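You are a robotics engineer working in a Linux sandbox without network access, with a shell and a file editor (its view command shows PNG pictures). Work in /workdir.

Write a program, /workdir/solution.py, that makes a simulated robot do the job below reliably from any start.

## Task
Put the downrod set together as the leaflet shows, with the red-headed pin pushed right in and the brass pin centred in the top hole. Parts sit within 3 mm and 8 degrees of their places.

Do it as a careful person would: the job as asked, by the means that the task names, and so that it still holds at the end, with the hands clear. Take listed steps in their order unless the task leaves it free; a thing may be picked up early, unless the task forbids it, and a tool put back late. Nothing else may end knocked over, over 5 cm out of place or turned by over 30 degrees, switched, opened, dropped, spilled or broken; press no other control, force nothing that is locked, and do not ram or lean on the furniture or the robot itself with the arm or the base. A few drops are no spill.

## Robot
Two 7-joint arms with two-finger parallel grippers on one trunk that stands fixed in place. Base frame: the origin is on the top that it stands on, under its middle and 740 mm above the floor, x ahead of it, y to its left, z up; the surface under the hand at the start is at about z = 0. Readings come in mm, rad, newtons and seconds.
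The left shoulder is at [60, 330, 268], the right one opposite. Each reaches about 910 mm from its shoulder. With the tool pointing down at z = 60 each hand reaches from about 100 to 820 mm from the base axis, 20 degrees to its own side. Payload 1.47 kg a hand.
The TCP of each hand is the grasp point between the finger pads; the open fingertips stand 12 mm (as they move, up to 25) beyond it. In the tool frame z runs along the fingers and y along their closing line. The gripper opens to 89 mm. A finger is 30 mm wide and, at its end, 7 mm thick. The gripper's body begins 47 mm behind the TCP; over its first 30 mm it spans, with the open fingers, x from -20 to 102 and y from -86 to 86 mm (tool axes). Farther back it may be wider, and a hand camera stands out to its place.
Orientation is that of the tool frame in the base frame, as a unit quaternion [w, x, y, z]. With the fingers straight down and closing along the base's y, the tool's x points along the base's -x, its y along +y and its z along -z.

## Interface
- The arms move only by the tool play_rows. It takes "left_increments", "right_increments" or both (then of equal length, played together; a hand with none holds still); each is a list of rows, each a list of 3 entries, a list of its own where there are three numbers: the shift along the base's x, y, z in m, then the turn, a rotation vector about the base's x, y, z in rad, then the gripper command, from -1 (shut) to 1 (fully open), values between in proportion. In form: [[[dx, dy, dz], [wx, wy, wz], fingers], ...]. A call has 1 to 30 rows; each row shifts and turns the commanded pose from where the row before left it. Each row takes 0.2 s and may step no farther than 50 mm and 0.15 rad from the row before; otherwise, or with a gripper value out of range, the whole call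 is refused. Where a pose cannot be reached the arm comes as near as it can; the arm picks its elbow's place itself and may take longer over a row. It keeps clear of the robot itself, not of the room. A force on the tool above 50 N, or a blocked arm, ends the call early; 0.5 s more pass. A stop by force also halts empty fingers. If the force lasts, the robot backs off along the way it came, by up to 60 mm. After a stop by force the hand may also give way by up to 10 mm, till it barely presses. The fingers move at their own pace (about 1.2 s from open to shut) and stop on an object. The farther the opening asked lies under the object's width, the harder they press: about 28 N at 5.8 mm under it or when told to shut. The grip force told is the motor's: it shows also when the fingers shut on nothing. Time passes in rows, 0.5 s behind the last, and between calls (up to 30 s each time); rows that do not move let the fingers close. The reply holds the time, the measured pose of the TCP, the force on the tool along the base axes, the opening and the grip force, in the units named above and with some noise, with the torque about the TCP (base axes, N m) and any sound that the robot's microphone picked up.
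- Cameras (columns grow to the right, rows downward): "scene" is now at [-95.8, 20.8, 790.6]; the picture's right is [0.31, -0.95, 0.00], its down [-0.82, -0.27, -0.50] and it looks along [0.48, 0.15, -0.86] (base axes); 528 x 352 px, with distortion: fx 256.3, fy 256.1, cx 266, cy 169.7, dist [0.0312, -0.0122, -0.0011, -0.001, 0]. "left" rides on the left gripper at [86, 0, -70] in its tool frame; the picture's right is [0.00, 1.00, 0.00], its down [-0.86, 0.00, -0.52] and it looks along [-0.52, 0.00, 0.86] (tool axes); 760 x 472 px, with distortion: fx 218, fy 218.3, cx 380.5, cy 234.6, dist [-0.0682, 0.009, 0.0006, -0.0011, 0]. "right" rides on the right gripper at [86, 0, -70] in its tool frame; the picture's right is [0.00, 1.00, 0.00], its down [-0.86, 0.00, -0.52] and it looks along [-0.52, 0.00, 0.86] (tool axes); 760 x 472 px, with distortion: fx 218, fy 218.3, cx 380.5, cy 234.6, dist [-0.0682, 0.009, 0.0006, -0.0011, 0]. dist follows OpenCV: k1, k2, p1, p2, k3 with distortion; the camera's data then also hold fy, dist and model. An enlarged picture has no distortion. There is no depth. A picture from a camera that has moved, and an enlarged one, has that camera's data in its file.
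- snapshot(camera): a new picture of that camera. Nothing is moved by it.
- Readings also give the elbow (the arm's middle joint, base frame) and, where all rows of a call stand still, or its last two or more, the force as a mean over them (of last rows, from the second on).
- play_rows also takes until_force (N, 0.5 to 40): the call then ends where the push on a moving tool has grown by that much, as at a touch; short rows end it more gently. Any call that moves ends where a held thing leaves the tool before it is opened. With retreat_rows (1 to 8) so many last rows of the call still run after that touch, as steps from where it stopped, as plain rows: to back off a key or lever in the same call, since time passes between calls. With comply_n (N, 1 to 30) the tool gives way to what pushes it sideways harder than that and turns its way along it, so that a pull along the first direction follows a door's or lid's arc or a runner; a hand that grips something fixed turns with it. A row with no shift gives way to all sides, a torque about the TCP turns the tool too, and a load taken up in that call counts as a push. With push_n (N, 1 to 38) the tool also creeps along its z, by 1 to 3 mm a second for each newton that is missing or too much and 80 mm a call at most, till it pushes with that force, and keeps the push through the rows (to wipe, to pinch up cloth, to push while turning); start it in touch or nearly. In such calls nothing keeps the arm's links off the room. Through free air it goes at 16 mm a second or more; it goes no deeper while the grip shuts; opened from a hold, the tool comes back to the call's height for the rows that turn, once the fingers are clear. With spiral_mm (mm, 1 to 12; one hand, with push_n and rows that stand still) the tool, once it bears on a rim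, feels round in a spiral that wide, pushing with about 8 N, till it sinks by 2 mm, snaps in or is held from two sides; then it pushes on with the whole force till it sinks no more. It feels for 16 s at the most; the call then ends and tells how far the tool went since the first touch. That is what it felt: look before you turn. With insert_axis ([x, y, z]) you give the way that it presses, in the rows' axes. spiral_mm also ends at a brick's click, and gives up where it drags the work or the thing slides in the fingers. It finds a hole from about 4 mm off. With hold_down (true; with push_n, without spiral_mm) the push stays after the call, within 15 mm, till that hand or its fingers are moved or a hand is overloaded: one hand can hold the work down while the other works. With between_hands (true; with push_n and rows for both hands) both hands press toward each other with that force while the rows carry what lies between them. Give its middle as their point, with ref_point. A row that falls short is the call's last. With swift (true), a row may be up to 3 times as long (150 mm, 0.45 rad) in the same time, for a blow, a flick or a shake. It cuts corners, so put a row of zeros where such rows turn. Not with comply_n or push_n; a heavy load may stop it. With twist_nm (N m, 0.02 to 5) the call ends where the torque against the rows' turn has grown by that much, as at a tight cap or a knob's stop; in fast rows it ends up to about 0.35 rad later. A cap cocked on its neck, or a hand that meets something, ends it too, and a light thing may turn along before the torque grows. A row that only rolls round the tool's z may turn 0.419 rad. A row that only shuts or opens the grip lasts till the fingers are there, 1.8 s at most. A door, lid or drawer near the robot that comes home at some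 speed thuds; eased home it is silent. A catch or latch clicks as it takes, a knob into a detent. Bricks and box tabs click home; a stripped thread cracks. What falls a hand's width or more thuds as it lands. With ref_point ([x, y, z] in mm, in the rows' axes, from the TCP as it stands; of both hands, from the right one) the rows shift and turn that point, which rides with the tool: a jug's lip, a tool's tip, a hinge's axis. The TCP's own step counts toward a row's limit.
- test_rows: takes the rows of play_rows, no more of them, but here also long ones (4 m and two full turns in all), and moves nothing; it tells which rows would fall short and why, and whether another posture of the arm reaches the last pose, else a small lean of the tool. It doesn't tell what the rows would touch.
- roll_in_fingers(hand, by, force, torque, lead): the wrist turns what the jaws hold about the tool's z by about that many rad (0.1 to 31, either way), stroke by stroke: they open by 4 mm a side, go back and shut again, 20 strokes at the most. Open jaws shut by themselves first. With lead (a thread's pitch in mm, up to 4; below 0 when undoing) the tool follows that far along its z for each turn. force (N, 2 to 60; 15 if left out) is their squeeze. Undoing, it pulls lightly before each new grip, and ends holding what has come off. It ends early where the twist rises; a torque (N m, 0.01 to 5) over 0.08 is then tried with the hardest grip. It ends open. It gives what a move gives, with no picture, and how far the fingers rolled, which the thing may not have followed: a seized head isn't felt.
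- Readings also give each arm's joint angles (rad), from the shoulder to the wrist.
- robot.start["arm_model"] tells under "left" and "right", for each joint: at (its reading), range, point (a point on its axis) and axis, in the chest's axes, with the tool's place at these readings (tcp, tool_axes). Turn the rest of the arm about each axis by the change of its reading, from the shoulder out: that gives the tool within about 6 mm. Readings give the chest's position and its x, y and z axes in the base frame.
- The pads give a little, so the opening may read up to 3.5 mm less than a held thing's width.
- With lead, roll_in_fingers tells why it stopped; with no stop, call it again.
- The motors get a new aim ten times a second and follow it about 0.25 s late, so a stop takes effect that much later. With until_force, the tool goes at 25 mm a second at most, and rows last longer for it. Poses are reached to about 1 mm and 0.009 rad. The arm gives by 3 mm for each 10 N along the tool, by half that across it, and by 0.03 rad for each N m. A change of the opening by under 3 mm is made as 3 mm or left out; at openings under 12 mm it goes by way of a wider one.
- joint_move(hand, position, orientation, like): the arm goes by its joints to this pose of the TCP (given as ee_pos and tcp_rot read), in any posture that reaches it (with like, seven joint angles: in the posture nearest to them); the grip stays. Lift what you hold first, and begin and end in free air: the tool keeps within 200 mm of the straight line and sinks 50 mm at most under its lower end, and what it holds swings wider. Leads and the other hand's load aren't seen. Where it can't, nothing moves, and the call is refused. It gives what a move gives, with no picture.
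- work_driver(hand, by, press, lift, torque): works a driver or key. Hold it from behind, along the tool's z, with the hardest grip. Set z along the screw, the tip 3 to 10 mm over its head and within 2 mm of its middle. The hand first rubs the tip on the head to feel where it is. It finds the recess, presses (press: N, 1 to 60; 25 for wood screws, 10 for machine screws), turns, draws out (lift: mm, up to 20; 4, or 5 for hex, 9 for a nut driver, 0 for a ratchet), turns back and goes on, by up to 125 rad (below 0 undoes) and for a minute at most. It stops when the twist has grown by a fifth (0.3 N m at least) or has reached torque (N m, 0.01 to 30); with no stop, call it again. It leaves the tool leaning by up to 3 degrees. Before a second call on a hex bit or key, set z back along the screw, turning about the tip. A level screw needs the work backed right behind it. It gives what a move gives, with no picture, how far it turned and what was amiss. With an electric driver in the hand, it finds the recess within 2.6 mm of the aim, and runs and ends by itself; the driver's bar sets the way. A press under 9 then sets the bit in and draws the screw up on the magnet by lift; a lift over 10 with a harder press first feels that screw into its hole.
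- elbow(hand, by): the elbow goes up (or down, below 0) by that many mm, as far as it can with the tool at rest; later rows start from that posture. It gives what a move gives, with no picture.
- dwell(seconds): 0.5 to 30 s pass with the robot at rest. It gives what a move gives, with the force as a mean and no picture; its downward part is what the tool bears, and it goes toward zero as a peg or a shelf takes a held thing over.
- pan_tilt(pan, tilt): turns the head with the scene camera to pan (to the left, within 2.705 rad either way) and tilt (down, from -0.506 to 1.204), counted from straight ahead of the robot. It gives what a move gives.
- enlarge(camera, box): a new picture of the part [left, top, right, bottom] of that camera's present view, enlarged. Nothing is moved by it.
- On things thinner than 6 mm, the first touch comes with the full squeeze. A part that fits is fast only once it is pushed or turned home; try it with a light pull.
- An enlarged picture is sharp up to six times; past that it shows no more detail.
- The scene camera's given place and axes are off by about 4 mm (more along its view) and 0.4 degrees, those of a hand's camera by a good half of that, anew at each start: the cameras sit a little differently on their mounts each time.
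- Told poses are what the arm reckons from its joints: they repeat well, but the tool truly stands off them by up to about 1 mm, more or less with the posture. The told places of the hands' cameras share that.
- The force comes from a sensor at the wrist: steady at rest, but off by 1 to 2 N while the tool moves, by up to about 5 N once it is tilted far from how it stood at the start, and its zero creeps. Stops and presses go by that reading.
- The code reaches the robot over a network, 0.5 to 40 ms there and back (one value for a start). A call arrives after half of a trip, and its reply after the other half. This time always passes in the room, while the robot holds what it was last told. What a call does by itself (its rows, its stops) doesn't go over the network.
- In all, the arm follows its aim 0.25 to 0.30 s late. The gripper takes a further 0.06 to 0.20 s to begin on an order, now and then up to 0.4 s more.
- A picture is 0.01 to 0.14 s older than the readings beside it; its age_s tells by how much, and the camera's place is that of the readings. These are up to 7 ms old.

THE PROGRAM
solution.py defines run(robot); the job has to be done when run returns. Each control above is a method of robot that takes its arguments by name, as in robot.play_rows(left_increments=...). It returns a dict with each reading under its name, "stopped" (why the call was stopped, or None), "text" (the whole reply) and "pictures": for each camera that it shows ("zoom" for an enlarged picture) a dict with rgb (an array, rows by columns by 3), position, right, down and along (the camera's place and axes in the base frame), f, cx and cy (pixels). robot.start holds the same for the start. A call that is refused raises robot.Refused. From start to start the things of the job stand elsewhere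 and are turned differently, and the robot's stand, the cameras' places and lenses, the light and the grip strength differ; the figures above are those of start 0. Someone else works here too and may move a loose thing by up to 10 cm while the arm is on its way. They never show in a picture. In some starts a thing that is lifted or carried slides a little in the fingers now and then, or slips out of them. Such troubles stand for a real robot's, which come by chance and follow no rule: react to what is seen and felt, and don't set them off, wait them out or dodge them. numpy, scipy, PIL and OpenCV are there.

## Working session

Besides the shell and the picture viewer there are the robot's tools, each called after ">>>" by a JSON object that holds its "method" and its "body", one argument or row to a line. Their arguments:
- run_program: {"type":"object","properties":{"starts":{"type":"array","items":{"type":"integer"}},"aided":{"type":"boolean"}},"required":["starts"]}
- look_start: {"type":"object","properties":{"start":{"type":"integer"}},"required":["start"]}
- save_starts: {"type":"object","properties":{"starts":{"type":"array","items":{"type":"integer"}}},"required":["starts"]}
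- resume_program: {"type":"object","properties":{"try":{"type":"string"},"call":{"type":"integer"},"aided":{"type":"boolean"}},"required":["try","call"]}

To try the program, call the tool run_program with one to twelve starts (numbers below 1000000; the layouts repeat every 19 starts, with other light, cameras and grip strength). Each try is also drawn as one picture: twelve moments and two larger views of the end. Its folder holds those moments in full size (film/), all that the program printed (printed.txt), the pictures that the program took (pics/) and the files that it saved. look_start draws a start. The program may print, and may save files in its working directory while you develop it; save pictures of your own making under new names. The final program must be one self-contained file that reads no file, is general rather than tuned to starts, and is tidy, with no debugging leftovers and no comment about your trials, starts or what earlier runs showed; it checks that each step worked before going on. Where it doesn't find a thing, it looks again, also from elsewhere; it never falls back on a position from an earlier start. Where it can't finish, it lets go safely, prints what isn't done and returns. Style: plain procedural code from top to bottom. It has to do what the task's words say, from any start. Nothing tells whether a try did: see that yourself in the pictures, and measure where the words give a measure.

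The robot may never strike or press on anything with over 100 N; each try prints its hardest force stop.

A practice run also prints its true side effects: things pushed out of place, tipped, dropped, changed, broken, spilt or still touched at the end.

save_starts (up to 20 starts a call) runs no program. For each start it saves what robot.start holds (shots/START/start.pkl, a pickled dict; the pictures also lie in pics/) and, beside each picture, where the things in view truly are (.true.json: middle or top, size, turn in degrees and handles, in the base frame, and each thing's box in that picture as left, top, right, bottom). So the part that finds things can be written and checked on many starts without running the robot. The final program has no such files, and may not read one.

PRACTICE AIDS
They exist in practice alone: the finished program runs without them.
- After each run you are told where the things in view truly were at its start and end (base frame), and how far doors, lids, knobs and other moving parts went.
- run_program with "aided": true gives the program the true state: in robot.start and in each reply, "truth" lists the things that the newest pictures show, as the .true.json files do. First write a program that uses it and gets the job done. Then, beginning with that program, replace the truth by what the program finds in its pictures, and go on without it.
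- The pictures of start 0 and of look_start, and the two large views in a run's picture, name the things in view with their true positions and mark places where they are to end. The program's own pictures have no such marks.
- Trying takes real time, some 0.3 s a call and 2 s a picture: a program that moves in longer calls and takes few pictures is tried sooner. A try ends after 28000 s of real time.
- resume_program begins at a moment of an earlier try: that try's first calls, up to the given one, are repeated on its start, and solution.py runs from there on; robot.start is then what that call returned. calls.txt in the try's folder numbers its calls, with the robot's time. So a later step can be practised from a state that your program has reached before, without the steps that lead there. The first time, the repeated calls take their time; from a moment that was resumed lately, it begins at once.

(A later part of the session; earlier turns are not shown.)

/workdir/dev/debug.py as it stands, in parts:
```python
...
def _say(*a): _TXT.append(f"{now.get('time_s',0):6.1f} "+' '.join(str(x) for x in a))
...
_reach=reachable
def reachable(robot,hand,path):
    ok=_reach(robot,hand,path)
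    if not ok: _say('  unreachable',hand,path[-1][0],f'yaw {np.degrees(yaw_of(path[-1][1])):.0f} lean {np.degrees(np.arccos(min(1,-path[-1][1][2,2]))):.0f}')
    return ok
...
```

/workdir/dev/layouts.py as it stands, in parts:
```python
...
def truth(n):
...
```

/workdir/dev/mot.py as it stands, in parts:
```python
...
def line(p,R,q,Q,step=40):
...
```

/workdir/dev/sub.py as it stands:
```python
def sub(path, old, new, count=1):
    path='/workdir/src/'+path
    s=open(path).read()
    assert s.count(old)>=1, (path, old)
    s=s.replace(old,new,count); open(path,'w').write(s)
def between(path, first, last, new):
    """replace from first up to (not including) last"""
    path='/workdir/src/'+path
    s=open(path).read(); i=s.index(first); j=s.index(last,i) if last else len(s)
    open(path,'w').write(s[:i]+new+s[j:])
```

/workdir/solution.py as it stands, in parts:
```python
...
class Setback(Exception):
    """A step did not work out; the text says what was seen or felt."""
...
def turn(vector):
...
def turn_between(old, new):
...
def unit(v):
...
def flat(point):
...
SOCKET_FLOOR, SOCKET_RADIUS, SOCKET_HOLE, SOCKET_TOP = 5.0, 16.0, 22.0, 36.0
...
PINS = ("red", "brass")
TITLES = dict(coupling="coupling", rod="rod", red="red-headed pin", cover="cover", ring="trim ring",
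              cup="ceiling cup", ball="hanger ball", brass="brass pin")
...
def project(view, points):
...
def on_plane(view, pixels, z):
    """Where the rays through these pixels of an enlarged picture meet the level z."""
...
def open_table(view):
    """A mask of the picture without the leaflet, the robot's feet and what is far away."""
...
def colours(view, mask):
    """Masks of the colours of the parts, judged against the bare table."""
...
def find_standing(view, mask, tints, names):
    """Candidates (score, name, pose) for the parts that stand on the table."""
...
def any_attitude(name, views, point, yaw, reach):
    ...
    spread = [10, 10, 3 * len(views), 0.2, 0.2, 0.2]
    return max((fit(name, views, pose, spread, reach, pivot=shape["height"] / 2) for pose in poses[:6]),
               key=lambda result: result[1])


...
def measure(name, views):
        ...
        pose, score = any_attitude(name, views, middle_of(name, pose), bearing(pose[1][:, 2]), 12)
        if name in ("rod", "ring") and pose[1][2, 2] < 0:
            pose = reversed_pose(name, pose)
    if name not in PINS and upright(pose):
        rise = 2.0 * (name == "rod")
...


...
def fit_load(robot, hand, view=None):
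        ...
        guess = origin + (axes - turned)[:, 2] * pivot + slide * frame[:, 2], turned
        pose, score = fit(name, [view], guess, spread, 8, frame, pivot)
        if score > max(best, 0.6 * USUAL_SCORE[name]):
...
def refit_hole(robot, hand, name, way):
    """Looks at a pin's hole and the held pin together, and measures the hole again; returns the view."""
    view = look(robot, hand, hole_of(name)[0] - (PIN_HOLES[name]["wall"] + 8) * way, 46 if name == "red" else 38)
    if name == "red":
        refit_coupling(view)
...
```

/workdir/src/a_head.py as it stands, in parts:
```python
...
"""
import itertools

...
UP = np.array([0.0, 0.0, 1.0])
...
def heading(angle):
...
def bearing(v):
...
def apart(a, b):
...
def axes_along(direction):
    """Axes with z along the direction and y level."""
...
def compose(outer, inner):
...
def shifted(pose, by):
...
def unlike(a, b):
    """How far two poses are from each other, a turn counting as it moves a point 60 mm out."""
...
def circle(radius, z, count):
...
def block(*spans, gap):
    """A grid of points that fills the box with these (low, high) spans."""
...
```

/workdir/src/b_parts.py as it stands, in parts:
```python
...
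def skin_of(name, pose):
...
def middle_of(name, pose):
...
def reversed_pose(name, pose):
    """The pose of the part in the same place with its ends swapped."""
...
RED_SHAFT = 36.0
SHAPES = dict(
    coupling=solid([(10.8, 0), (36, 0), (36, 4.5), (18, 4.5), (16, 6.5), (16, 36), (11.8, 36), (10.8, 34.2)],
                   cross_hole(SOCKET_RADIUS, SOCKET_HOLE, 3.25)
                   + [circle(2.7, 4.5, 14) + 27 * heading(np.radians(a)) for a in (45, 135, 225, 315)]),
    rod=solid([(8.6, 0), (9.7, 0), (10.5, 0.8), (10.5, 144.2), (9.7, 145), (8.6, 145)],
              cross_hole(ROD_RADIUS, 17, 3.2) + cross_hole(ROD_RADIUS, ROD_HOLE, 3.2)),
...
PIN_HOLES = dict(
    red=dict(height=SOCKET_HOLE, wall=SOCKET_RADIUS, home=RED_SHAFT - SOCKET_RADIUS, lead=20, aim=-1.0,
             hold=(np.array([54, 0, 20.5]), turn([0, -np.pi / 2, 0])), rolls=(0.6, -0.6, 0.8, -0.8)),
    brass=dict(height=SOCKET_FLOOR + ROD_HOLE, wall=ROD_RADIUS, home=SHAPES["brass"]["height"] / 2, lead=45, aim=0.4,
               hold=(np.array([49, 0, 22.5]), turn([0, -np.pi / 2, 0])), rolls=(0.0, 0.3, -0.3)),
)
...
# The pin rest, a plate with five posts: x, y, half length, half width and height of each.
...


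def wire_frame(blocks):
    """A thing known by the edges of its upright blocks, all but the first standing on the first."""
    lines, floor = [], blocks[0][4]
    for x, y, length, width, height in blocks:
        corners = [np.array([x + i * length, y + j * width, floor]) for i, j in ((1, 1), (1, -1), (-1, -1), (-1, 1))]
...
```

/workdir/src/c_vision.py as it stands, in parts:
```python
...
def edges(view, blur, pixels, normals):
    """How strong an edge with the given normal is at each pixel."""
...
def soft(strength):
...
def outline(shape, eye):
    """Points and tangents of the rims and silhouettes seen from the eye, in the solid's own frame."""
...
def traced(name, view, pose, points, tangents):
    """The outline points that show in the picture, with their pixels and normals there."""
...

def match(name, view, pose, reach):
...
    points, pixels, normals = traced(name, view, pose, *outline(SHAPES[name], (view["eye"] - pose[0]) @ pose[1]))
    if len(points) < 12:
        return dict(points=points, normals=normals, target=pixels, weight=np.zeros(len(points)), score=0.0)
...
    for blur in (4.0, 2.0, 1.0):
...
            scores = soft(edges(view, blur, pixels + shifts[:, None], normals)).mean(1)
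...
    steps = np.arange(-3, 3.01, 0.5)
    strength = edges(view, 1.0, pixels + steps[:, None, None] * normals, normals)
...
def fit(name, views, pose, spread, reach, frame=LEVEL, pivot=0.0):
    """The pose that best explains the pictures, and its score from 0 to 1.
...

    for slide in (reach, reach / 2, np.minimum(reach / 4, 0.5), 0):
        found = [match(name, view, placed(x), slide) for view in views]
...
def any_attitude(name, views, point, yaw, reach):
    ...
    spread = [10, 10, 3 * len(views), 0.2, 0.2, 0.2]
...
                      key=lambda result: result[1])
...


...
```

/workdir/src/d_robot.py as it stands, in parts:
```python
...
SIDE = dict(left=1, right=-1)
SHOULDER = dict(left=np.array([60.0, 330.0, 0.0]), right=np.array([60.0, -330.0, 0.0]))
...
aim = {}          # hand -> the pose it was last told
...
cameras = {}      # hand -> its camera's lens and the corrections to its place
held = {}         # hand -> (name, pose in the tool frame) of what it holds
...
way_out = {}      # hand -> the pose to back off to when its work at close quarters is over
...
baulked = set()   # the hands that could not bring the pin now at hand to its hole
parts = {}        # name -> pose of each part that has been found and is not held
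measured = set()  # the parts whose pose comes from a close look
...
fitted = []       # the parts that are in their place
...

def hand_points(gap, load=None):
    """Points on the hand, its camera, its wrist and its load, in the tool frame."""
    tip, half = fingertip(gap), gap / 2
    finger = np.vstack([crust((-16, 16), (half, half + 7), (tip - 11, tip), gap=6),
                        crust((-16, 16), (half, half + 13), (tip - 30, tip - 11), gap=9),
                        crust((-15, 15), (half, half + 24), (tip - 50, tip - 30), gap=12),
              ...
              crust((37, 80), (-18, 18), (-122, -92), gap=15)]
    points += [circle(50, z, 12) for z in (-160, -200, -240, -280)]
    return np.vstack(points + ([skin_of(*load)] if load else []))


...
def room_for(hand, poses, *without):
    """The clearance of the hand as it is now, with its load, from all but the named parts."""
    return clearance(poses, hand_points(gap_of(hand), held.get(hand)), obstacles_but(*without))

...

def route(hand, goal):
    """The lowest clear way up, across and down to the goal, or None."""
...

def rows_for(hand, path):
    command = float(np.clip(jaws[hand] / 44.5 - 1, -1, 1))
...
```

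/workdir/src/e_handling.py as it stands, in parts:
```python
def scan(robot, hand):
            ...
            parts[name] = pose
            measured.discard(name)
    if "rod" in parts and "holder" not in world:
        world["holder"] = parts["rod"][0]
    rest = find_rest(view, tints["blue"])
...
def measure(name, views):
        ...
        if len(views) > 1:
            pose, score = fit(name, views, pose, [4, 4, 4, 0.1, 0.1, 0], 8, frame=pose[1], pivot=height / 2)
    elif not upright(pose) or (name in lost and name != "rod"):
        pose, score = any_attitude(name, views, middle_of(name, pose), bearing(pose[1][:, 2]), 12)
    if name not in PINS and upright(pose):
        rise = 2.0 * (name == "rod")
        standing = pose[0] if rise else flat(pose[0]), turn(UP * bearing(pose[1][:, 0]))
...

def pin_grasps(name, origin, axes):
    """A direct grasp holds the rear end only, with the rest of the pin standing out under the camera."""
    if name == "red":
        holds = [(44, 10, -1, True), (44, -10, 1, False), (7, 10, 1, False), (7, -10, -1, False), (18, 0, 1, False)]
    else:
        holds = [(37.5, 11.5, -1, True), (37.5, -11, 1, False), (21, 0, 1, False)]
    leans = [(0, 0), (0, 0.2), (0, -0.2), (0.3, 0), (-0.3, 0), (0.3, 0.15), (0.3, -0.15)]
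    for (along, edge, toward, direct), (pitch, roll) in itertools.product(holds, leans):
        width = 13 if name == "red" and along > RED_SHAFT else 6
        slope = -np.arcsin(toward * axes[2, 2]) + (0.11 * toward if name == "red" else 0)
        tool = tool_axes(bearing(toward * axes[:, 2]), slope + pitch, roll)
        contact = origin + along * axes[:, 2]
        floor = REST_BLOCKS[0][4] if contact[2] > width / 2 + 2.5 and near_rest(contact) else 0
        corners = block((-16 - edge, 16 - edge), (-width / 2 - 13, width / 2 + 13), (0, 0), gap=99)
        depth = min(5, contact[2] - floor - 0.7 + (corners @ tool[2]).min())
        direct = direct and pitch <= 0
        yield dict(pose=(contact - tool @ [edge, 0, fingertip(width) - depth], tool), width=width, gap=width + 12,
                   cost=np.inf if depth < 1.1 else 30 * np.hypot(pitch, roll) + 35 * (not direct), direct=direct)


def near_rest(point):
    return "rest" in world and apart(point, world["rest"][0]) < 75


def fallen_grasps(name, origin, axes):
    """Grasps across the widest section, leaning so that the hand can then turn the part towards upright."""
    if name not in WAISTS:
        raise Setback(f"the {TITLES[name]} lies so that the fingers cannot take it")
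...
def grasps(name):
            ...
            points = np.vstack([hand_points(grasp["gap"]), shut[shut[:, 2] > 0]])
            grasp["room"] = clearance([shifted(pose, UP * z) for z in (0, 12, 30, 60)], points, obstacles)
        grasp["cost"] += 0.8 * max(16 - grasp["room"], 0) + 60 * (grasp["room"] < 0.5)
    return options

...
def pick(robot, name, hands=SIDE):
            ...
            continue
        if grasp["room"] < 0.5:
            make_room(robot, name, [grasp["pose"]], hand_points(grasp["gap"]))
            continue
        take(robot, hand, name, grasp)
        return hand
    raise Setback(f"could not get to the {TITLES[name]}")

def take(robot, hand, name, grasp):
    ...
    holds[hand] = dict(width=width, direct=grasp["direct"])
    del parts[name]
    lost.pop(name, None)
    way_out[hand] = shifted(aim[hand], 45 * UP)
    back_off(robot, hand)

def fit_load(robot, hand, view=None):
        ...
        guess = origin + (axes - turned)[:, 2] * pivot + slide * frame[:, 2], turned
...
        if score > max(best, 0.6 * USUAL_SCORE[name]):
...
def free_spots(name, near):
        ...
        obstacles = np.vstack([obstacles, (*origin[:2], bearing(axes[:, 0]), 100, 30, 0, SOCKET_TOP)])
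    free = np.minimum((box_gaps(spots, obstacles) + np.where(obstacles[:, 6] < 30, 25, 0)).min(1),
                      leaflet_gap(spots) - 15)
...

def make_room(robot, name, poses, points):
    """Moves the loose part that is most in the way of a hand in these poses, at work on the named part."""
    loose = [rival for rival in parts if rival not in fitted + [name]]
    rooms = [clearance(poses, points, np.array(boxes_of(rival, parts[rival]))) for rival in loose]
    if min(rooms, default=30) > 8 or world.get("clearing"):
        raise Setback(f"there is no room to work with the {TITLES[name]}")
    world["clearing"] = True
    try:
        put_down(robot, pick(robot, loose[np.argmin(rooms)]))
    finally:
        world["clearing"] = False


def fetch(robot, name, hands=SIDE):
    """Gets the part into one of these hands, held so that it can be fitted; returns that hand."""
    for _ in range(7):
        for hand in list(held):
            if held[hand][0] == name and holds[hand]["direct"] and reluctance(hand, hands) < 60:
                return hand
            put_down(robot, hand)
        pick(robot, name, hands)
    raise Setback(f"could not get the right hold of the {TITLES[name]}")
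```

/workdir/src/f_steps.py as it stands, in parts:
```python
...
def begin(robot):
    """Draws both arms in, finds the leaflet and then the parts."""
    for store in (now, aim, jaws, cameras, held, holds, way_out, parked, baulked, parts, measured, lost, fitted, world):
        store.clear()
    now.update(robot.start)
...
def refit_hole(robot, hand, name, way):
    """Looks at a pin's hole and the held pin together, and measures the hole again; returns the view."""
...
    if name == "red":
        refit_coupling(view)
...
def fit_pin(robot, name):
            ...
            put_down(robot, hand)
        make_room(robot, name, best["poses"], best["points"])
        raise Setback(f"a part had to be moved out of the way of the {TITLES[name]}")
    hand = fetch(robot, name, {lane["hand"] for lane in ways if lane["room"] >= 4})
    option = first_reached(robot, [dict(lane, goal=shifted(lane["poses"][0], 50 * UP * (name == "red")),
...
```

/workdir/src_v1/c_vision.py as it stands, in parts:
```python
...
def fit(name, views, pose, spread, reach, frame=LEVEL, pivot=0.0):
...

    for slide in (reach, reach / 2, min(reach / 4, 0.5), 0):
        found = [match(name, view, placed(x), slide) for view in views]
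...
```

```bash
cd /workdir && grep -n -A2 "^REST_BLOCKS" src/b_parts.py && PYTHONPATH=dev python3 - <<'EOF'
from sub import *
between('b_parts.py','REST_BLOCKS = ','\n\n\ndef wire_frame','''REST_BLOCKS = [(0, 0, 45, 32, 3.5), (-28, 22, 7, 2, 17), (-28, -2, 7, 2, 17), (-28, -17, 3, 4.5, 9.5),
               (28, 16, 7, 2, 17), (28, -16, 7, 2, 17)]''')

# a held part can slide along the fingers but not across them
between('c_vision.py','def match(','    steps = np.arange(-3','''def match(name, view, pose, reach):
    """Slides the outline by up to reach mm (or a pair: across, down) to its best place; pairs its points with edges."""
    points, pixels, normals = traced(name, view, pose, *outline(SHAPES[name], (view["eye"] - pose[0]) @ pose[1]))
    if len(points) < 12:
        return dict(points=points, normals=normals, target=pixels, weight=np.zeros(len(points)), score=0.0)
    span = np.maximum([2, 2], reach * view["f"] / np.linalg.norm(view["eye"] - pose[0] - pose[1] @ points.mean(0)))
    for blur in (4.0, 2.0, 1.0):
        if blur == 1 or span.max() >= 5 * blur:
            shifts = block(*zip(-span, span), gap=blur if blur > 1 else 0.7)
            scores = soft(edges(view, blur, pixels + shifts[:, None], normals)).mean(1)
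            pixels, span = pixels + shifts[scores.argmax()], np.minimum(span, 2.5 * blur)
''')
sub('c_vision.py','min(reach / 4, 0.5), 0):','np.minimum(reach / 4, 0.5), 0):')
sub('e_handling.py','pose, score = fit(name, [view], guess, spread, 8, frame, pivot)','pose, score = fit(name, [view], guess, spread, np.array([4 if name == "cup" else 1.5, 8]), frame, pivot)')

sub('c_vision.py','''    return max((fit(name, views, pose, spread, reach, pivot=shape["height"] / 2) for pose in poses[:6]),
               key=lambda result: result[1])
''','''    pose, score = max((fit(name, views, pose, spread, reach, pivot=shape["height"] / 2) for pose in poses[:6]),
                      key=lambda result: result[1])
    return reversed_pose(name, pose) if name in ("rod", "ring") and pose[1][2, 2] < 0 else pose, score
''')
sub('e_handling.py','''        if name in ("rod", "ring") and pose[1][2, 2] < 0:
            pose = reversed_pose(name, pose)
''','')

sub('f_steps.py','''    view = look(robot, hand, hole_of(name)[0] - (PIN_HOLES[name]["wall"] + 8) * way, 46 if name == "red" else 38)
''','''    pin = compose(pose_of(hand), held[hand][1])
    ends = pin[0] + SHAPES[name]["height"] * pin[1][:, 2], hole_of(name)[0] + (PIN_HOLES[name]["wall"] + 6) * way
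    view = look(robot, hand, np.mean(ends, 0), max(apart(*ends) / 2, 46 if name == "red" else 38))
''')
EOF
grep -h "fit brass measure_load" runs/023_start1[2-7]/log.txt | cut -c1-170; python3 dev/show.py 3 0.66 023_start12:refit_hole\<fit_pin 023_start13:refit_hole\<fit_pin
```

```text
92:REST_BLOCKS = [(0, 0, 44.5, 31, 3.5), (-27.5, 21.5, 7.5, 2, 17), (-27.5, -3.5, 7.5, 2, 17), (-27.5, -18, 3, 5, 9.5),
93-               (28.5, 15.5, 7.5, 2, 17), (28.5, -15.5, 7.5, 2, 17)]
94-
 501.3   fit brass measure_load<fit_pin # [74] 0.81 at [379.37  44.84 133.77] d [ 0.3   0.5  -0.64] rot [0.   0.7  0.46] yaw -87.5
 503.6   fit brass measure_load<fit_pin # [75] 0.75 at [378.84   7.76 133.35] d [ 0.06 -0.   -0.16] rot [0.   0.17 0.05] yaw -131.2
 579.2   fit brass measure_load<fit_pin # [91] 0.84 at [ 354.52 -108.7   133.42] d [ 0.18 -0.05 -0.33] rot [-0.    0.39 -0.04] yaw 66.2
 581.5   fit brass measure_load<fit_pin # [92] 0.77 at [364.28 -73.68 133.86] d [ 0.22 -0.   -0.44] rot [-0.    0.98 -0.01] yaw 62.3
 486.0   fit brass measure_load<fit_pin # [71] 0.87 at [ 314.68 -109.62  133.7 ] d [ 0.3  -0.25 -0.02] rot [ 0.    0.1  -0.22] yaw 40.9
 488.2   fit brass measure_load<fit_pin # [72] 0.80 at [297.8  -78.22 133.47] d [ 0.18  0.05 -0.31] rot [ 0.    0.49 -0.01] yaw 83.7
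 573.6   fit brass measure_load<fit_pin # [79] 0.80 at [ 335.35 -187.27  132.9 ] d [-0.09 -0.18 -0.31] rot [-0.    0.33 -0.16] yaw 64.3
 575.8   fit brass measure_load<fit_pin # [80] 0.76 at [ 317.53 -155.63  133.55] d [ 0.11  0.04 -0.24] rot [-0.    0.36 -0.02] yaw 74.2
 446.2   fit brass measure_load<fit_pin # [65] 0.77 at [344.48 212.47 133.28] d [0.03 0.21 0.15] rot [-0.   -0.1   0.17] yaw 149.0
 448.4   fit brass measure_load<fit_pin # [66] 0.73 at [334.02 177.22 133.43] d [ 0.16  0.   -0.05] rot [ 0.    0.18 -0.06] yaw 170.4
 451.5   fit brass measure_load<fit_pin # [70] 0.75 at [274.58 134.99 133.48] d [ 0.17  0.11 -0.26] rot [-0.   0.3  0.1] yaw -143.0
 453.8   fit brass measure_load<fit_pin # [71] 0.82 at [257.65 103.88 133.53] d [ 0.02  0.01 -0.15] rot [0.   0.36 0.15] yaw -131.2
```

View /workdir/pics/m1.png

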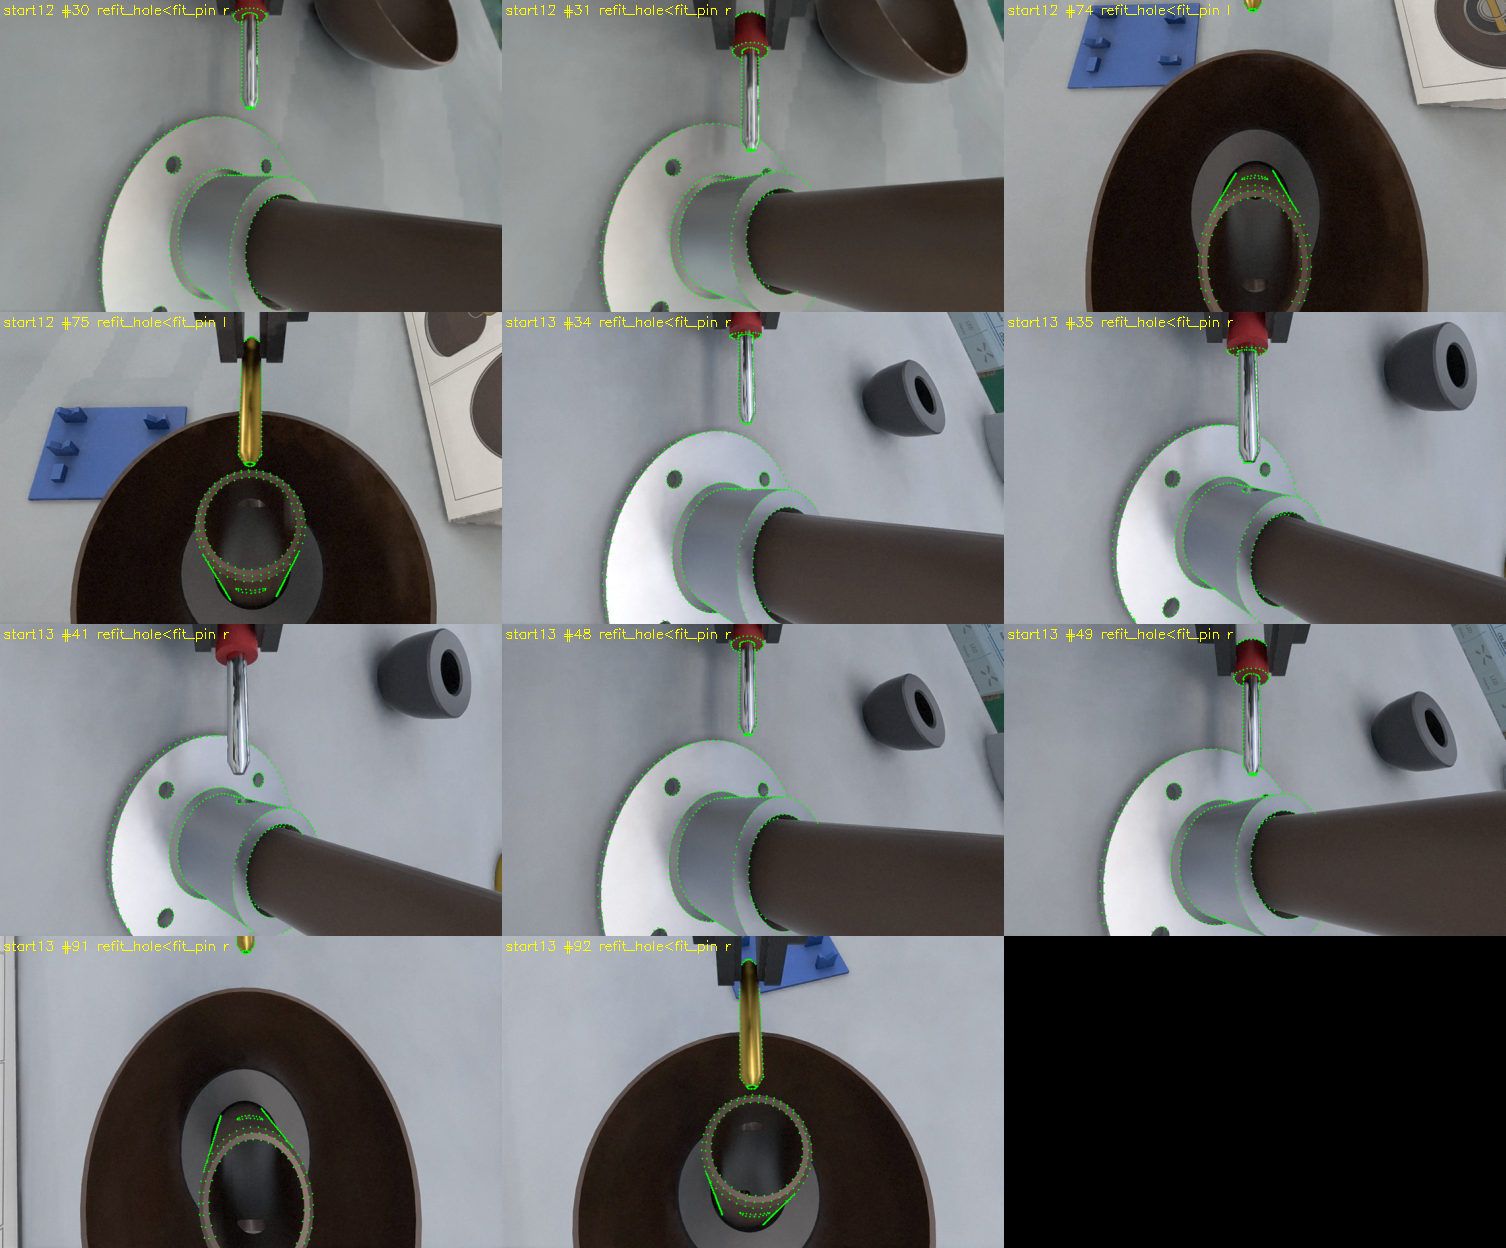

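```bash
cd /workdir && PYTHONPATH=dev python3 - <<'EOF'
from sub import *
between('e_handling.py','def pin_grasps(','def near_rest','''def pin_grasps(name, origin, axes):
    """A direct grasp holds the rear end only, with the rest of the pin standing out under the camera.

    A hold tells where along the pin the pads press, how far that is from their middle, and the hand's lean."""
    if name == "red":
        leans = [(0, 0), (0, 0.2), (0, -0.2), (0.3, 0), (-0.3, 0), (0.3, 0.15), (0.3, -0.15)]
        holds = [(*place, *lean) for place in ((44, 10), (44, -10), (7, 10), (7, -10), (18, 0)) for lean in leans]
    else:
        holds = [(37.5, 11.5, 0, 0), (37.5, -11.5, 0, 0), (37.5, 13, 0, 0), (37.5, -13, 0, 0)]
        holds += [(along, edge, 0, 0) for along in (21, 25.5, 30) for edge in (-12, 0, 12)]
    holds += [(along, 13.5 * np.sign(pitch), pitch, 0) for along in (7, 14, 21) for pitch in (0.35, 0.7, -0.35, -0.7)]
    for (along, edge, pitch, roll), toward, spare in itertools.product(holds, (-1, 1), (12, 7)):
        width = 13 if name == "red" and along > RED_SHAFT else 6
        slope = -np.arcsin(toward * axes[2, 2]) + (0.11 * toward if name == "red" else 0)
        tool = tool_axes(bearing(toward * axes[:, 2]), slope + pitch, roll)
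        contact = origin + along * axes[:, 2]
        floor = REST_BLOCKS[0][4] if contact[2] > width / 2 + 1.8 and near_rest(contact) else 0
        outer = (width + spare) / 2 + 7
        corners = block((-15 - edge, 15 - edge), (-outer, outer), (0, 0), gap=99)
        depth = min(5, contact[2] - floor - 0.7 + (corners @ tool[2]).min())
        direct = along > 36 and 0 < edge < 12 and toward < 0 and pitch <= 0
        cost = 30 * np.hypot(pitch, roll) + 35 * (not direct) + (12 - spare) + 5 * (abs(edge) > 12)
        yield dict(pose=(contact - tool @ [edge, 0, fingertip(width) - depth], tool), width=width, gap=width + spare,
                   cost=np.inf if depth < 1.1 else cost, direct=direct)


''')
sub('e_handling.py','''            grasp["room"] = clearance([shifted(pose, UP * z) for z in (0, 12, 30, 60)], points, obstacles)
''','''            floor = min(pose[0][2] + (points @ pose[1][2]).min() + 0.5, 4)
            grasp["room"] = clearance([shifted(pose, UP * z) for z in (0, 12, 30, 60)], points,
                                      obstacles[obstacles[:, 6] > floor])
''')
sub('d_robot.py','crust((-16, 16), (half, half + 7), (tip - 11, tip), gap=6)','crust((-15, 15), (half, half + 7), (tip - 11, tip), gap=5)')
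sub('d_robot.py','crust((-16, 16), (half, half + 13), (tip - 30, tip - 11), gap=9)','crust((-15, 15), (half, half + 13), (tip - 30, tip - 11), gap=9)')
EOF
dev/build.sh final; time python3 dev/t_rest.py
```

```text
1879 solution.py
brass any>0.5 0.99 any>1.5 0.96 direct 0.68
red any>0.5 0.96 any>1.5 0.86 direct 0.4
real	1m17.232s
user	1m17.024s
sys	0m0.046s
```

View /workdir/pics/m1.png

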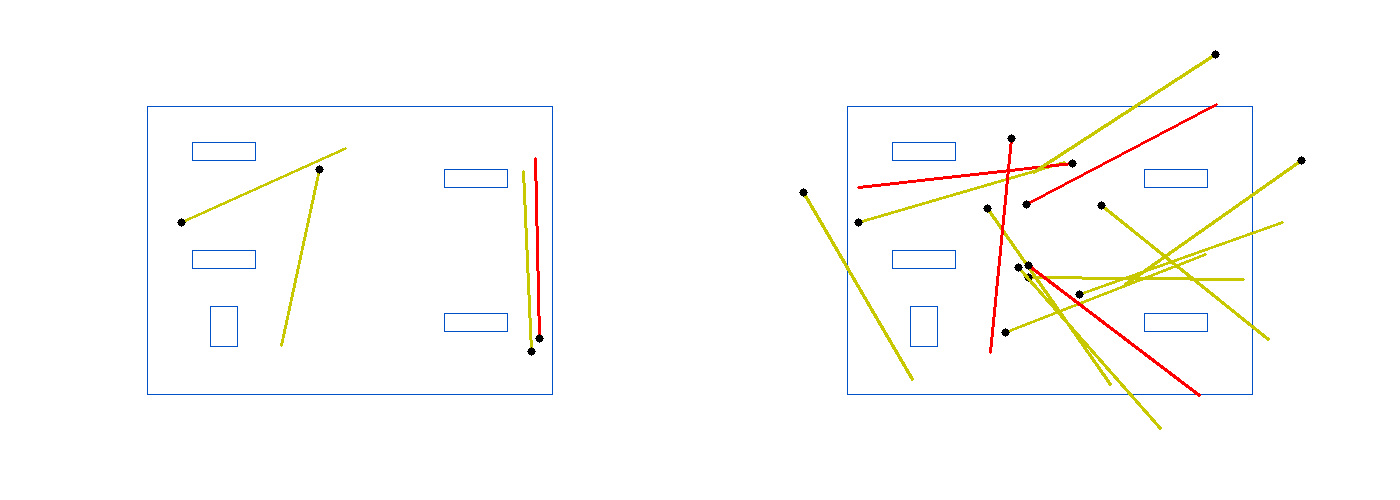

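```bash
cd /workdir && PYTHONPATH=dev python3 - <<'EOF'
from sub import *
between('e_handling.py','def pin_grasps(','def near_rest','''def pin_grasps(name, origin, axes):
    """A direct grasp holds the rear end only, with the rest of the pin standing out under the camera.

    A hold tells where along the pin the pads press, how far that is from their middle, and the hand's lean."""
    if name == "red":
        leans = [(0, 0), (0, 0.2), (0, -0.2), (0.3, 0), (-0.3, 0), (0.3, 0.15), (0.3, -0.15), (0, 0.45), (0, -0.45)]
        holds = [(44, edge, *lean) for edge in (10, -10) for lean in leans] + [(44, 0, 0, 0)]
        places = (7, 15, 23, 31, 42)
    else:
        holds = [(37.5, edge, 0, 0) for edge in (11.5, -11.5, 13, -13)]
        places = (7, 14, 21)
    holds += [(along, edge, 0, 0) for along in places for edge in (13, 0, -13)]
    holds += [(along, 13.5 * np.sign(pitch), pitch, 0) for along in places for pitch in (0.35, 0.7, -0.35, -0.7)]
    head = origin + np.vstack([circle(6.5, z, 8) for z in (36, 43, 50)]) @ axes.T
    for (along, edge, pitch, roll), toward, spare in itertools.product(holds, (-1, 1), (12, 7)):
        width = 13 if name == "red" and along > RED_SHAFT else 6
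        slope = -np.arcsin(toward * axes[2, 2]) + (0.11 * toward if name == "red" else 0)
        tool = tool_axes(bearing(toward * axes[:, 2]), slope + pitch, roll)
        contact = origin + along * axes[:, 2]
        floor = REST_BLOCKS[0][4] if contact[2] > width / 2 + 1.8 and near_rest(contact) else 0
        outer = (width + spare) / 2 + 7
        corners = block((-15 - edge, 15 - edge), (-outer, outer), (0, 0), gap=99)
        depth = min(5, contact[2] - floor - 0.7 + (corners @ tool[2]).min())
        tips = contact - tool @ [edge, 0, -depth]
        x, _, z = ((head - tips) @ tool).T
        if depth > 1.1 and not (name == "red" and width < 13 and ((np.abs(x) < 16.5) & (z < 1)).any()):
            direct = along > 36 and 0 < edge < 12 and toward < 0 and pitch <= 0
            yield dict(pose=(tips - fingertip(width) * tool[:, 2], tool), width=width, gap=width + spare, direct=direct,
                       cost=30 * np.hypot(pitch, roll) + 35 * (not direct) + (12 - spare) + 5 * (abs(edge) > 12))


''')
sub('e_handling.py','''        grasp["cost"] += 0.8 * max(16 - grasp["room"], 0) + 60 * (grasp["room"] < 0.5)
''','''        grasp["cost"] += 0.8 * max(16 - grasp["room"], 0) + 8 * max(3 - grasp["room"], 0) + 60 * (grasp["room"] < 0.5)
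        grasp["cost"] += 25 * sum(unlike(pose, tried) < 8 for tried in botched)
''')
sub('e_handling.py','''    measured.discard(name)
    if not feel(robot, hand, grasp["pose"], force=6)''','''    measured.discard(name)
    botched.append(grasp["pose"])
    if not feel(robot, hand, grasp["pose"], force=6)''')
sub('e_handling.py','''    del parts[name]
    lost.pop(name, None)
''','''    del parts[name]
    lost.pop(name, None)
    botched.clear()
''')
sub('d_robot.py','''parts = {}        # name''','''botched = []      # the grasps that have failed since the last one that held
parts = {}        # name''')
sub('f_steps.py','''    for store in (now, aim, jaws, cameras, held, holds, way_out, parked, baulked, parts, measured, lost, fitted, world):
''','''    for store in (now, aim, jaws, cameras, held, holds, way_out, parked, baulked, botched,
                  parts, measured, lost, fitted, world):
''')
between('d_robot.py','def hand_points(','    tip, half =','''@functools.cache
def hand_points(gap):
    """Points on the hand, its camera and its wrist, in the tool frame."""
''')
sub('d_robot.py','''    points += [circle(50, z, 12) for z in (-160, -200, -240, -280)]
    return np.vstack(points + ([skin_of(*load)] if load else []))
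''','''    return np.vstack(points + [circle(50, z, 12) for z in (-160, -200, -240, -280)])


def laden_points(hand):
    """Points on the hand as it is now and on its load."""
    return np.vstack([hand_points(gap_of(hand))] + ([skin_of(*held[hand])] if hand in held else []))
''')
sub('d_robot.py','hand_points(gap_of(hand), held.get(hand))','laden_points(hand)',2)
sub('a_head.py','import itertools','import functools\nimport itertools')
sub('e_handling.py','''        pose, score = fit(name, views, pose, [4, 4, 4, 0.1, 0.1, 0], 8, frame=pose[1], pivot=height / 2)
''','''        pose, score = fit(name, views, pose, [4, 4, 4, 0.1, 0.1, 0], 8, frame=pose[1], pivot=height / 2)
        if near_rest(middle_of(name, pose)):
            rest, likeness = fit("rest", views, world["rest"], [2, 2, 0, 0, 0, 0.02], 5)
            world["rest"] = rest if likeness > 0.35 else world["rest"]
''')
EOF
grep -n "held.get" src/*.py; dev/build.sh final; cat > dev/t_near.py <<'EOF'
import sys,time; sys.path[:0]=['/workdir','/workdir/dev']
import numpy as np, solution as S, cv2
rng=np.random.default_rng(0)
S.world['leaflet']=(np.array([600.,0,0]),S.LEVEL); O=np.array([354.,-27,0])
for h in S.SIDE: S.cameras[h]=dict(known=True)
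for n,z in dict(coupling=0,rod=5,**S.SEATS).items(): S.parts[n]=(O+z*S.UP,S.LEVEL); S.fitted.append(n)
S.world['rest']=(np.array([290.,-125,0]),S.LEVEL)
ax=S.axes_along(S.heading(np.radians(86))); S.parts['brass']=(np.array([330.7,-137.7,6.3]),ax)
t=time.time(); G=sorted(S.grasps('brass'),key=lambda g:g['cost']); print(len(G),time.time()-t,[(round(g['cost']),round(g['room'],1)) for g in G[:5]])
del S.world['rest']
im=np.full((600,600,3),255,np.uint8); P=lambda p:(int(300+(p[0]-O[0])*2),int(300-(p[1]-O[1])*2))
cv2.circle(im,P(O),80,(0,0,0)); cv2.circle(im,P(O),100,(150,150,150))
res=[]
while len(res)<200:
    c=O+[*rng.uniform(-130,130,2),3]; ax=S.axes_along(S.heading(rng.uniform(0,6.28))); pose=(c-ax[:,2]*21,ax)
    pts=pose[0]+np.arange(0,43,2.)[:,None]*ax[:,2]
    if np.hypot(*(pts-O)[:,:2].T).min()<43 or S.apart(c,O)>130: continue
    S.parts['brass']=pose; best=max(g['room'] for g in S.grasps('brass')); res.append(best)
    cv2.line(im,P(pts[0]),P(pts[-1]),(0,0,255) if best<0.5 else (0,200,0),2)
print((np.array(res)>0.5).mean()); cv2.imwrite('/workdir/pics/m1.png',im)
EOF
time python3 dev/t_rest.py; python3 dev/t_near.py
```

```text
1898 solution.py
brass any>0.5 0.99 any>1.5 0.97 direct 0.68
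red any>0.5 0.99 any>1.5 0.93 direct 0.4
200 0.5541226863861084 [(91, np.float64(0.7)), (91, np.float64(0.7)), (96, np.float64(0.7)), (96, np.float64(0.7)), (134, np.float64(-0.2))]
0.825
real	0m45.298s
user	0m45.409s
sys	0m0.056s
```

View /workdir/pics/m1.png

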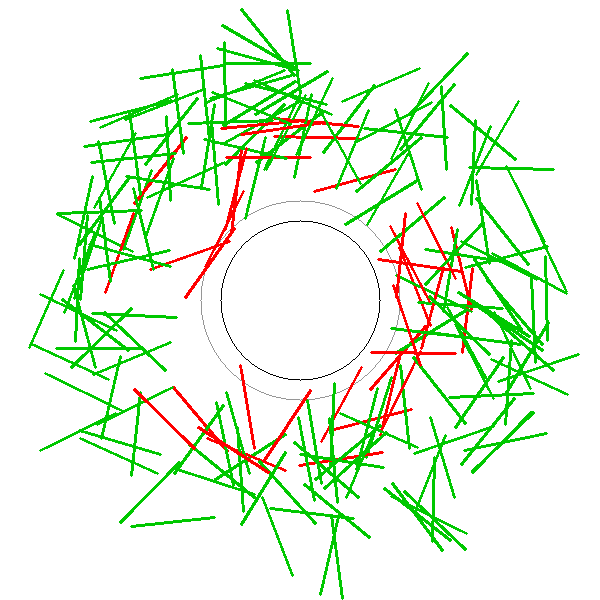

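```bash
cd /workdir && PYTHONPATH=dev python3 - <<'EOF'
from sub import *
between('d_robot.py','def route(','def rows_for','''def ascent(hand, end, height, slanted):
    """A path from an end of a route up to the height, and away from the robot's shoulders and trunk.

    Near the other arm there is no room high up, so a slanted one draws away while it rises."""
    origin, axes = end
    away = sum(unit(flat(origin - centre)) * max(distance - apart(origin, centre), 0)
               for centre, distance in ((SHOULDER[hand], 210), (SHOULDER[other(hand)], 240), (np.zeros(3), 200)))
    crowded = slanted and apart(origin, SHOULDER[other(hand)]) < 240
    corner = flat(origin) + UP * max(90 if crowded else height, origin[2]), axes
    return [end] + straight(end, corner) + straight(corner, (flat(origin) + away + UP * max(height, origin[2]), axes))


def route(hand, goal):
    """The lowest clear way up, across and down to the goal, or None."""
    start = aim[hand]
    points, obstacles = laden_points(hand), obstacles_but()
    at_ends = min(18, clearance([start, goal], points, obstacles) - 0.5)
    if np.linalg.norm(goal[0] - start[0]) < 120 and np.linalg.norm(turn_between(start[1], goal[1])) < 0.3:
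        if clearance(straight(start, goal, 10), points, obstacles) >= max(at_ends, 1):
            return straight(start, goal)
    lowest = 62 - min((points @ axes[2]).min() for axes in (start[1], goal[1]))
    heights = np.arange(max(lowest, min(start[0][2], goal[0][2])), 420, 25)
    margins = (28, 14, at_ends) if hand in held else (14, at_ends)
    for across, slanted, height in itertools.product(margins, (True, False), heights):
        up, down = [ascent(hand, end, height, slanted) for end in (start, goal)]
        over = swing(hand, up[-1], down[-1])
        between = [((a[0] + b[0]) / 2, a[1]) for a, b in zip(over, over[1:])]
        if (clearance(over + between, points, obstacles) >= across
                and clearance(up + down, points, obstacles) >= min(at_ends, max(at_ends - 4, 1))):
            return up[1:] + over + down[-2::-1]
    return None


''')
between('e_handling.py','def make_room(','def fetch(','''def make_room(robot, name, poses, points):
    """Moves the loose part that is most in the way of a hand in these poses; False if there is none."""
    loose = [rival for rival in parts if rival not in fitted + [name]]
    rooms = [clearance(poses, points, np.array(boxes_of(rival, parts[rival]))) for rival in loose]
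    if min(rooms, default=30) > 4 or world.get("clearing"):
        return False
    world["clearing"] = True
    try:
        put_down(robot, pick(robot, loose[np.argmin(rooms)]))
    finally:
        world["clearing"] = False
    return True


def rakes(name):
    """The ways to push a low part 40 mm along the table with the tips of the shut fingers."""
    skin, middle, points = skin_of(name, parts[name]), middle_of(name, parts[name]), hand_points(0)
    floor = REST_BLOCKS[0][4] if skin[:, 2].min() > 1.8 and near_rest(middle) else 0
    obstacles = obstacles_but(name)
    obstacles = obstacles[obstacles[:, 6] > floor]
    leans = [(0, 0), (0.4, 0), (0.75, 0), (-0.4, 0), (0, 0.4), (0, -0.4), (0, 0.7), (0, -0.7)]
    for angle in bearing(parts[name][1][:, 2]) + np.arange(8) * np.pi / 4:
        way = heading(angle)
        gaps = [box_gaps(skin + way * far, obstacles).min() for far in (0, 10, 20, 30, 40)]
        if min(gaps) < min(gaps[0], 2) - 1:
            continue
        for quarter, lean in itertools.product(range(4), leans):
            axes = tool_axes(angle + quarter * np.pi / 2, *lean)
            hand = points @ axes.T
            hand -= hand[hand[:, 2] < hand[:, 2].min() + 1].mean(0)
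            behind = ((skin - middle) @ way).min() - (hand[hand[:, 2] < np.ptp(skin[:, 2]) + 2] @ way).max() - 3
            start = flat(middle) + behind * way + (floor + 1.2) * UP + hand[0] - axes @ points[0], axes
            poses = [shifted(start, by) for by in (-70 * axes[:, 2], -30 * axes[:, 2], 0, 20 * way, 43 * way)]
            room = clearance(poses, points, obstacles[obstacles[:, 6] > floor + 1])
            if room > 2:
                yield dict(goal=poses[0], then=poses[2:], gap=0.0,
                           cost=10 * np.hypot(*lean) - 2 * min(room, 10) - (gaps[-1] - gaps[0]))


def rake(robot, name):
    """Pushes a pin that the fingers cannot get round out into the open."""
    option = first_reached(robot, [dict(way, hand=hand, cost=way["cost"] + strain(hand, way["goal"]) + reluctance(hand))
                                   for way in (rakes(name) if name in PINS else []) for hand in SIDE])
    if option is None:
        raise Setback(f"there is no room to take the {TITLES[name]}")
    hand, (start, _, end) = option["hand"], option["then"]
    way_out[hand] = aim[hand]
    forget(name)
    if feel(robot, hand, start, force=4) or aim[hand][0][2] < start[0][2] + 1.5:
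        feel(robot, hand, shifted(aim[hand], end[0] - start[0]), force=6, step=3)
        way_out[hand] = shifted(aim[hand], option["goal"][0] - start[0] - 0.1 * (end[0] - start[0]))
    back_off(robot, hand)


''')
sub('e_handling.py','''        if grasp["room"] < 0.5:
            make_room(robot, name, [grasp["pose"]], hand_points(grasp["gap"]))
            continue
        take(robot, hand, name, grasp)
        return hand
''','''        if grasp["room"] > 1:
            take(robot, hand, name, grasp)
            return hand
        if not make_room(robot, name, [grasp["pose"]], hand_points(grasp["gap"])):
            rake(robot, name)
''')
sub('e_handling.py','60 * (grasp["room"] < 0.5)','60 * (grasp["room"] < 1)')
sub('f_steps.py','''        make_room(robot, name, best["poses"], best["points"])
        raise Setback(f"a part had to be moved out of the way of the {TITLES[name]}")
''','''        make_room(robot, name, best["poses"], best["points"])
        raise Setback(f"a part stood in the way of the {TITLES[name]}")
''')
sub('e_handling.py','''    free = np.minimum((box_gaps''','''    if name == "coupling" and "brass" in parts:
        obstacles = np.vstack([obstacles, (*middle_of("brass", parts["brass"])[:2], 0, 0, 0, 30, SOCKET_TOP)])
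    free = np.minimum((box_gaps''')
EOF
cat >> dev/debug.py <<'EOF'
_go=go
def go(robot,hand,goal,then=()):
    n=len(_TXT); ok=_go(robot,hand,goal,then)
    if not ok and not (len(_TXT)>n and 'unreachable' in _TXT[-1]): _say('  no way',hand,goal[0],f'yaw {np.degrees(yaw_of(goal[1])):.0f} strain {strain(hand,goal):.0f} room {room_for(hand,[goal]):.1f} from room {room_for(hand,[aim[hand]]):.1f}')
    return ok
EOF
sed -i "s/    if not ok: _say('  unreachable',hand,path\[-1\]\[0\],/    if not ok: _say('  unreachable',_WHY[0],hand,path[-1][0],/" dev/debug.py
python3 - <<'EOF'
s=open('/workdir/dev/debug.py').read()
s=s.replace("""    ok=_reach(robot,hand,path)
""","""    class R:
        Refused=robot.Refused
        def test_rows(self,**k):
            r=robot.test_rows(**k); t=r['text']; _WHY[0]=t[t.find('('):].split(';')[0][:60]+f'/{len(list(k.values())[0])})'; return r
    _WHY=['refused']; ok=_reach(R(),hand,path)
""")
open('/workdir/dev/debug.py','w').write(s)
EOF
dev/build.sh
cat > dev/t_rod11.py <<'EOF'
import sys,pickle,cv2,numpy as np
sys.path[:0]=['/workdir','/workdir/dev']
import solution as S
from layouts import truth
np.set_printoptions(precision=2,suppress=True)
T=truth(11); a=np.radians(T['leaflet']['yaw'])+np.pi/2; S.world['leaflet']=(S.flat(T['leaflet']['centre'])-70*S.heading(a),S.turn(S.UP*a))
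L=pickle.load(open('runs/023_start11/log.pkl','rb')); rod=(np.array([152.,88,0]),S.LEVEL)
for e in L[:26]:
    if not e['tag'].startswith('scan'): continue
    v={k:x for k,x in e['view'].items() if isinstance(k,str)}; v['rgb']=cv2.imdecode(e['jpg'],1); v['log']=e
    mask=S.open_table(v); t=S.colours(v,mask)
    top=S.project(v,rod[0]+145*S.UP); foot=S.project(v,rod[0])
    print(e['i'],'eye',v['eye'],'top px',top.round(),'foot',foot.round(),'top on table',S.on_plane(v,top,0),[(round(s,2),p[0][:2].round()) for s,n,p in S.find_standing(v,mask,t,['rod'])], round(S.match('rod',v,rod,5)['score'],2))
EOF
python3 dev/t_rod11.py
```

```text
2031 solution.py
0 eye [436.   -1.1 449.2] top px [297. 477.] foot [317. 407.] top on table [ 16.63 130.47   0.  ] [(np.float64(0.42), array([253., -69.])), (np.float64(0.28), array([ 452., -128.])), (np.float64(0.17), array([ 216., -180.]))] 0.67
1 eye [ 434.9 -279.8  449.9] top px [ 45. 479.] foot [123. 409.] top on table [ 17.46 262.91  -0.  ] [(np.float64(0.41), array([ 254., -134.])), (np.float64(0.3), array([ 456., -198.])), (np.float64(0.29), array([ 487., -340.]))] 0.65
2 eye [ 334.8 -120.2  329.8] top px [ 74. 491.] foot [175. 388.] top on table [  8.57 251.36   0.  ] [(np.float64(0.41), array([ 241., -100.])), (np.float64(0.24), array([176.,  63.]))] 0.61
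3 eye [335.5 119.7 329.9] top px [424. 492.] foot [410. 389.] top on table [ 8.1  63.14  0.  ] [(np.float64(0.31), array([240., -20.])), (np.float64(0.16), array([230., -77.]))] 0.63
4 eye [ 360.4 -408.9  329. ] top px [-312.  517.] foot [-92. 409.] top on table [-12.23 479.58   0.  ] [(np.float64(0.2), array([ 251., -199.]))] 0.0
5 eye [ 514.2 -119.6  329.3] top px [157. 632.] foot [216. 512.] top on table [-132.96  251.33    0.  ] [(np.float64(0.4), array([ 479., -149.])), (np.float64(0.17), array([ 493., -286.])), (np.float64(0.13), array([ 519., -259.]))] 0.0
6 eye [475.6  48.3 329. ] top px [725. 516.] foot [614. 409.] top on table [-103.01  119.29    0.  ] [] 0.61
7 eye [ 514.7 -399.9  329.4] top px [-139.  628.] foot [ -2. 510.] top on table [-133.2   471.65    0.  ] [(np.float64(0.35), array([ 519., -386.])), (np.float64(0.21), array([ 498., -364.])), (np.float64(0.17), array([ 532., -362.]))] 0.0
8 eye [255.  -35.  329.5] top px [ -39. -322.] foot [194. -43.] top on table [ 71.05 184.67   0.  ] [(np.float64(0.39), array([217., -69.])), (np.float64(0.2), array([ 389., -116.])), (np.float64(0.2), array([272.,  -7.]))] 0.0
9 eye [255.7 205.  330.6] top px [222. 420.] foot [278. 334.] top on table [70.98 -3.41  0.  ] [(np.float64(0.51), array([150.,  85.]))] 0.69
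10 eye [ 281.3 -323.5  329.1] top px [ -58612. -161339.] foot [ -418. -2156.] top on table [ 91.61 233.17   0.  ] [(np.float64(0.2), array([ 444., -372.])), (np.float64(0.12), array([ 431., -329.]))] 0.0
11 eye [435.7 -34.2 328.6] top px [-646. -236.] foot [-91. -13.] top on table [-72.06 184.51   0.  ] [(np.float64(0.28), array([280., -71.])), (np.float64(0.26), array([ 458., -118.]))] 0.0
12 eye [360.6 171.1 329.2] top px [-343. -343.] foot [ 62. -50.] top on table [-12.21  22.58   0.  ] [] 0.0
13 eye [ 434.8 -314.1  329.5] top px [-114005. -155489.] foot [ -942. -1717.] top on table [  4.86 264.13   0.  ] [(np.float64(0.27), array([ 476., -344.])), (np.float64(0.28), array([ 510., -346.])), (np.float64(0.29), array([ 496., -369.]))] 0.0
14 eye [ 434.7 -314.8  349.9] top px [-114010. -159564.] foot [ -724. -1406.] top on table [ -9.06 298.39   0.  ] [(np.float64(0.27), array([ 479., -346.])), (np.float64(0.27), array([ 491., -373.])), (np.float64(0.27), array([ 513., -345.]))] 0.0
15 eye [435.4  -0.1 329.8] top px [274. 576.] foot [305. 460.] top on table [-70.36 157.13   0.  ] [(np.float64(0.21), array([ 451., -108.])), (np.float64(0.14), array([275., -60.]))] 0.0
16 eye [355.8  86.3 329.8] top px [-75. 211.] foot [120. 196.] top on table [-7.91 89.33  0.  ] [(np.float64(0.3), array([247., -30.])), (np.float64(0.19), array([428., -70.]))] 0.64
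17 eye [355.2 -85.5 329.9] top px [652. 494.] foot [563. 390.] top on table [ -7.35 224.06   0.  ] [(np.float64(0.38), array([252., -89.])), (np.float64(0.21), array([181.,  60.]))] 0.7
18 eye [434.8   0.5 450.3] top px [300. 477.] foot [318. 407.] top on table [ 17.69 129.56   0.  ] [(np.float64(0.41), array([251., -68.])), (np.float64(0.28), array([ 462., -128.])), (np.float64(0.19), array([ 217., -178.]))] 0.72
19 eye [ 434.3 -279.3  450.2] top px [ 47. 476.] foot [124. 407.] top on table [ 17.88 262.5    0.  ] [(np.float64(0.43), array([ 252., -133.])), (np.float64(0.32), array([ 465., -197.])), (np.float64(0.27), array([ 487., -341.]))] 0.66
20 eye [ 334.9 -120.   329.8] top px [ 76. 489.] foot [176. 387.] top on table [  8.49 251.2    0.  ] [(np.float64(0.39), array([ 246., -101.])), (np.float64(0.26), array([173.,  65.]))] 0.65
21 eye [335.4 120.  329.7] top px [424. 490.] foot [409. 387.] top on table [ 8.02 62.88  0.  ] [(np.float64(0.31), array([240., -20.])), (np.float64(0.16), array([230., -77.]))] 0.66
22 eye [ 360.8 -409.8  329.9] top px [-304.  512.] foot [-88. 406.] top on table [-11.74 478.38   0.  ] [(np.float64(0.21), array([ 251., -199.]))] 0.0
23 eye [ 514.1 -119.7  330.3] top px [157. 628.] foot [216. 509.] top on table [-131.35  250.53    0.  ] [(np.float64(0.42), array([ 486., -155.])), (np.float64(0.18), array([ 493., -287.])), (np.float64(0.11), array([ 511., -261.]))] 0.0
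24 eye [475.3  47.9 329.9] top px [725. 515.] foot [615. 407.] top on table [-101.53  119.45    0.  ] [] 0.63
25 eye [ 515.3 -399.6  330.3] top px [-138.  628.] foot [ -2. 509.] top on table [-132.29  469.55    0.  ] [(np.float64(0.32), array([ 521., -386.])), (np.float64(0.2), array([ 506., -357.])), (np.float64(0.18), array([ 493., -382.]))] 0.0
```

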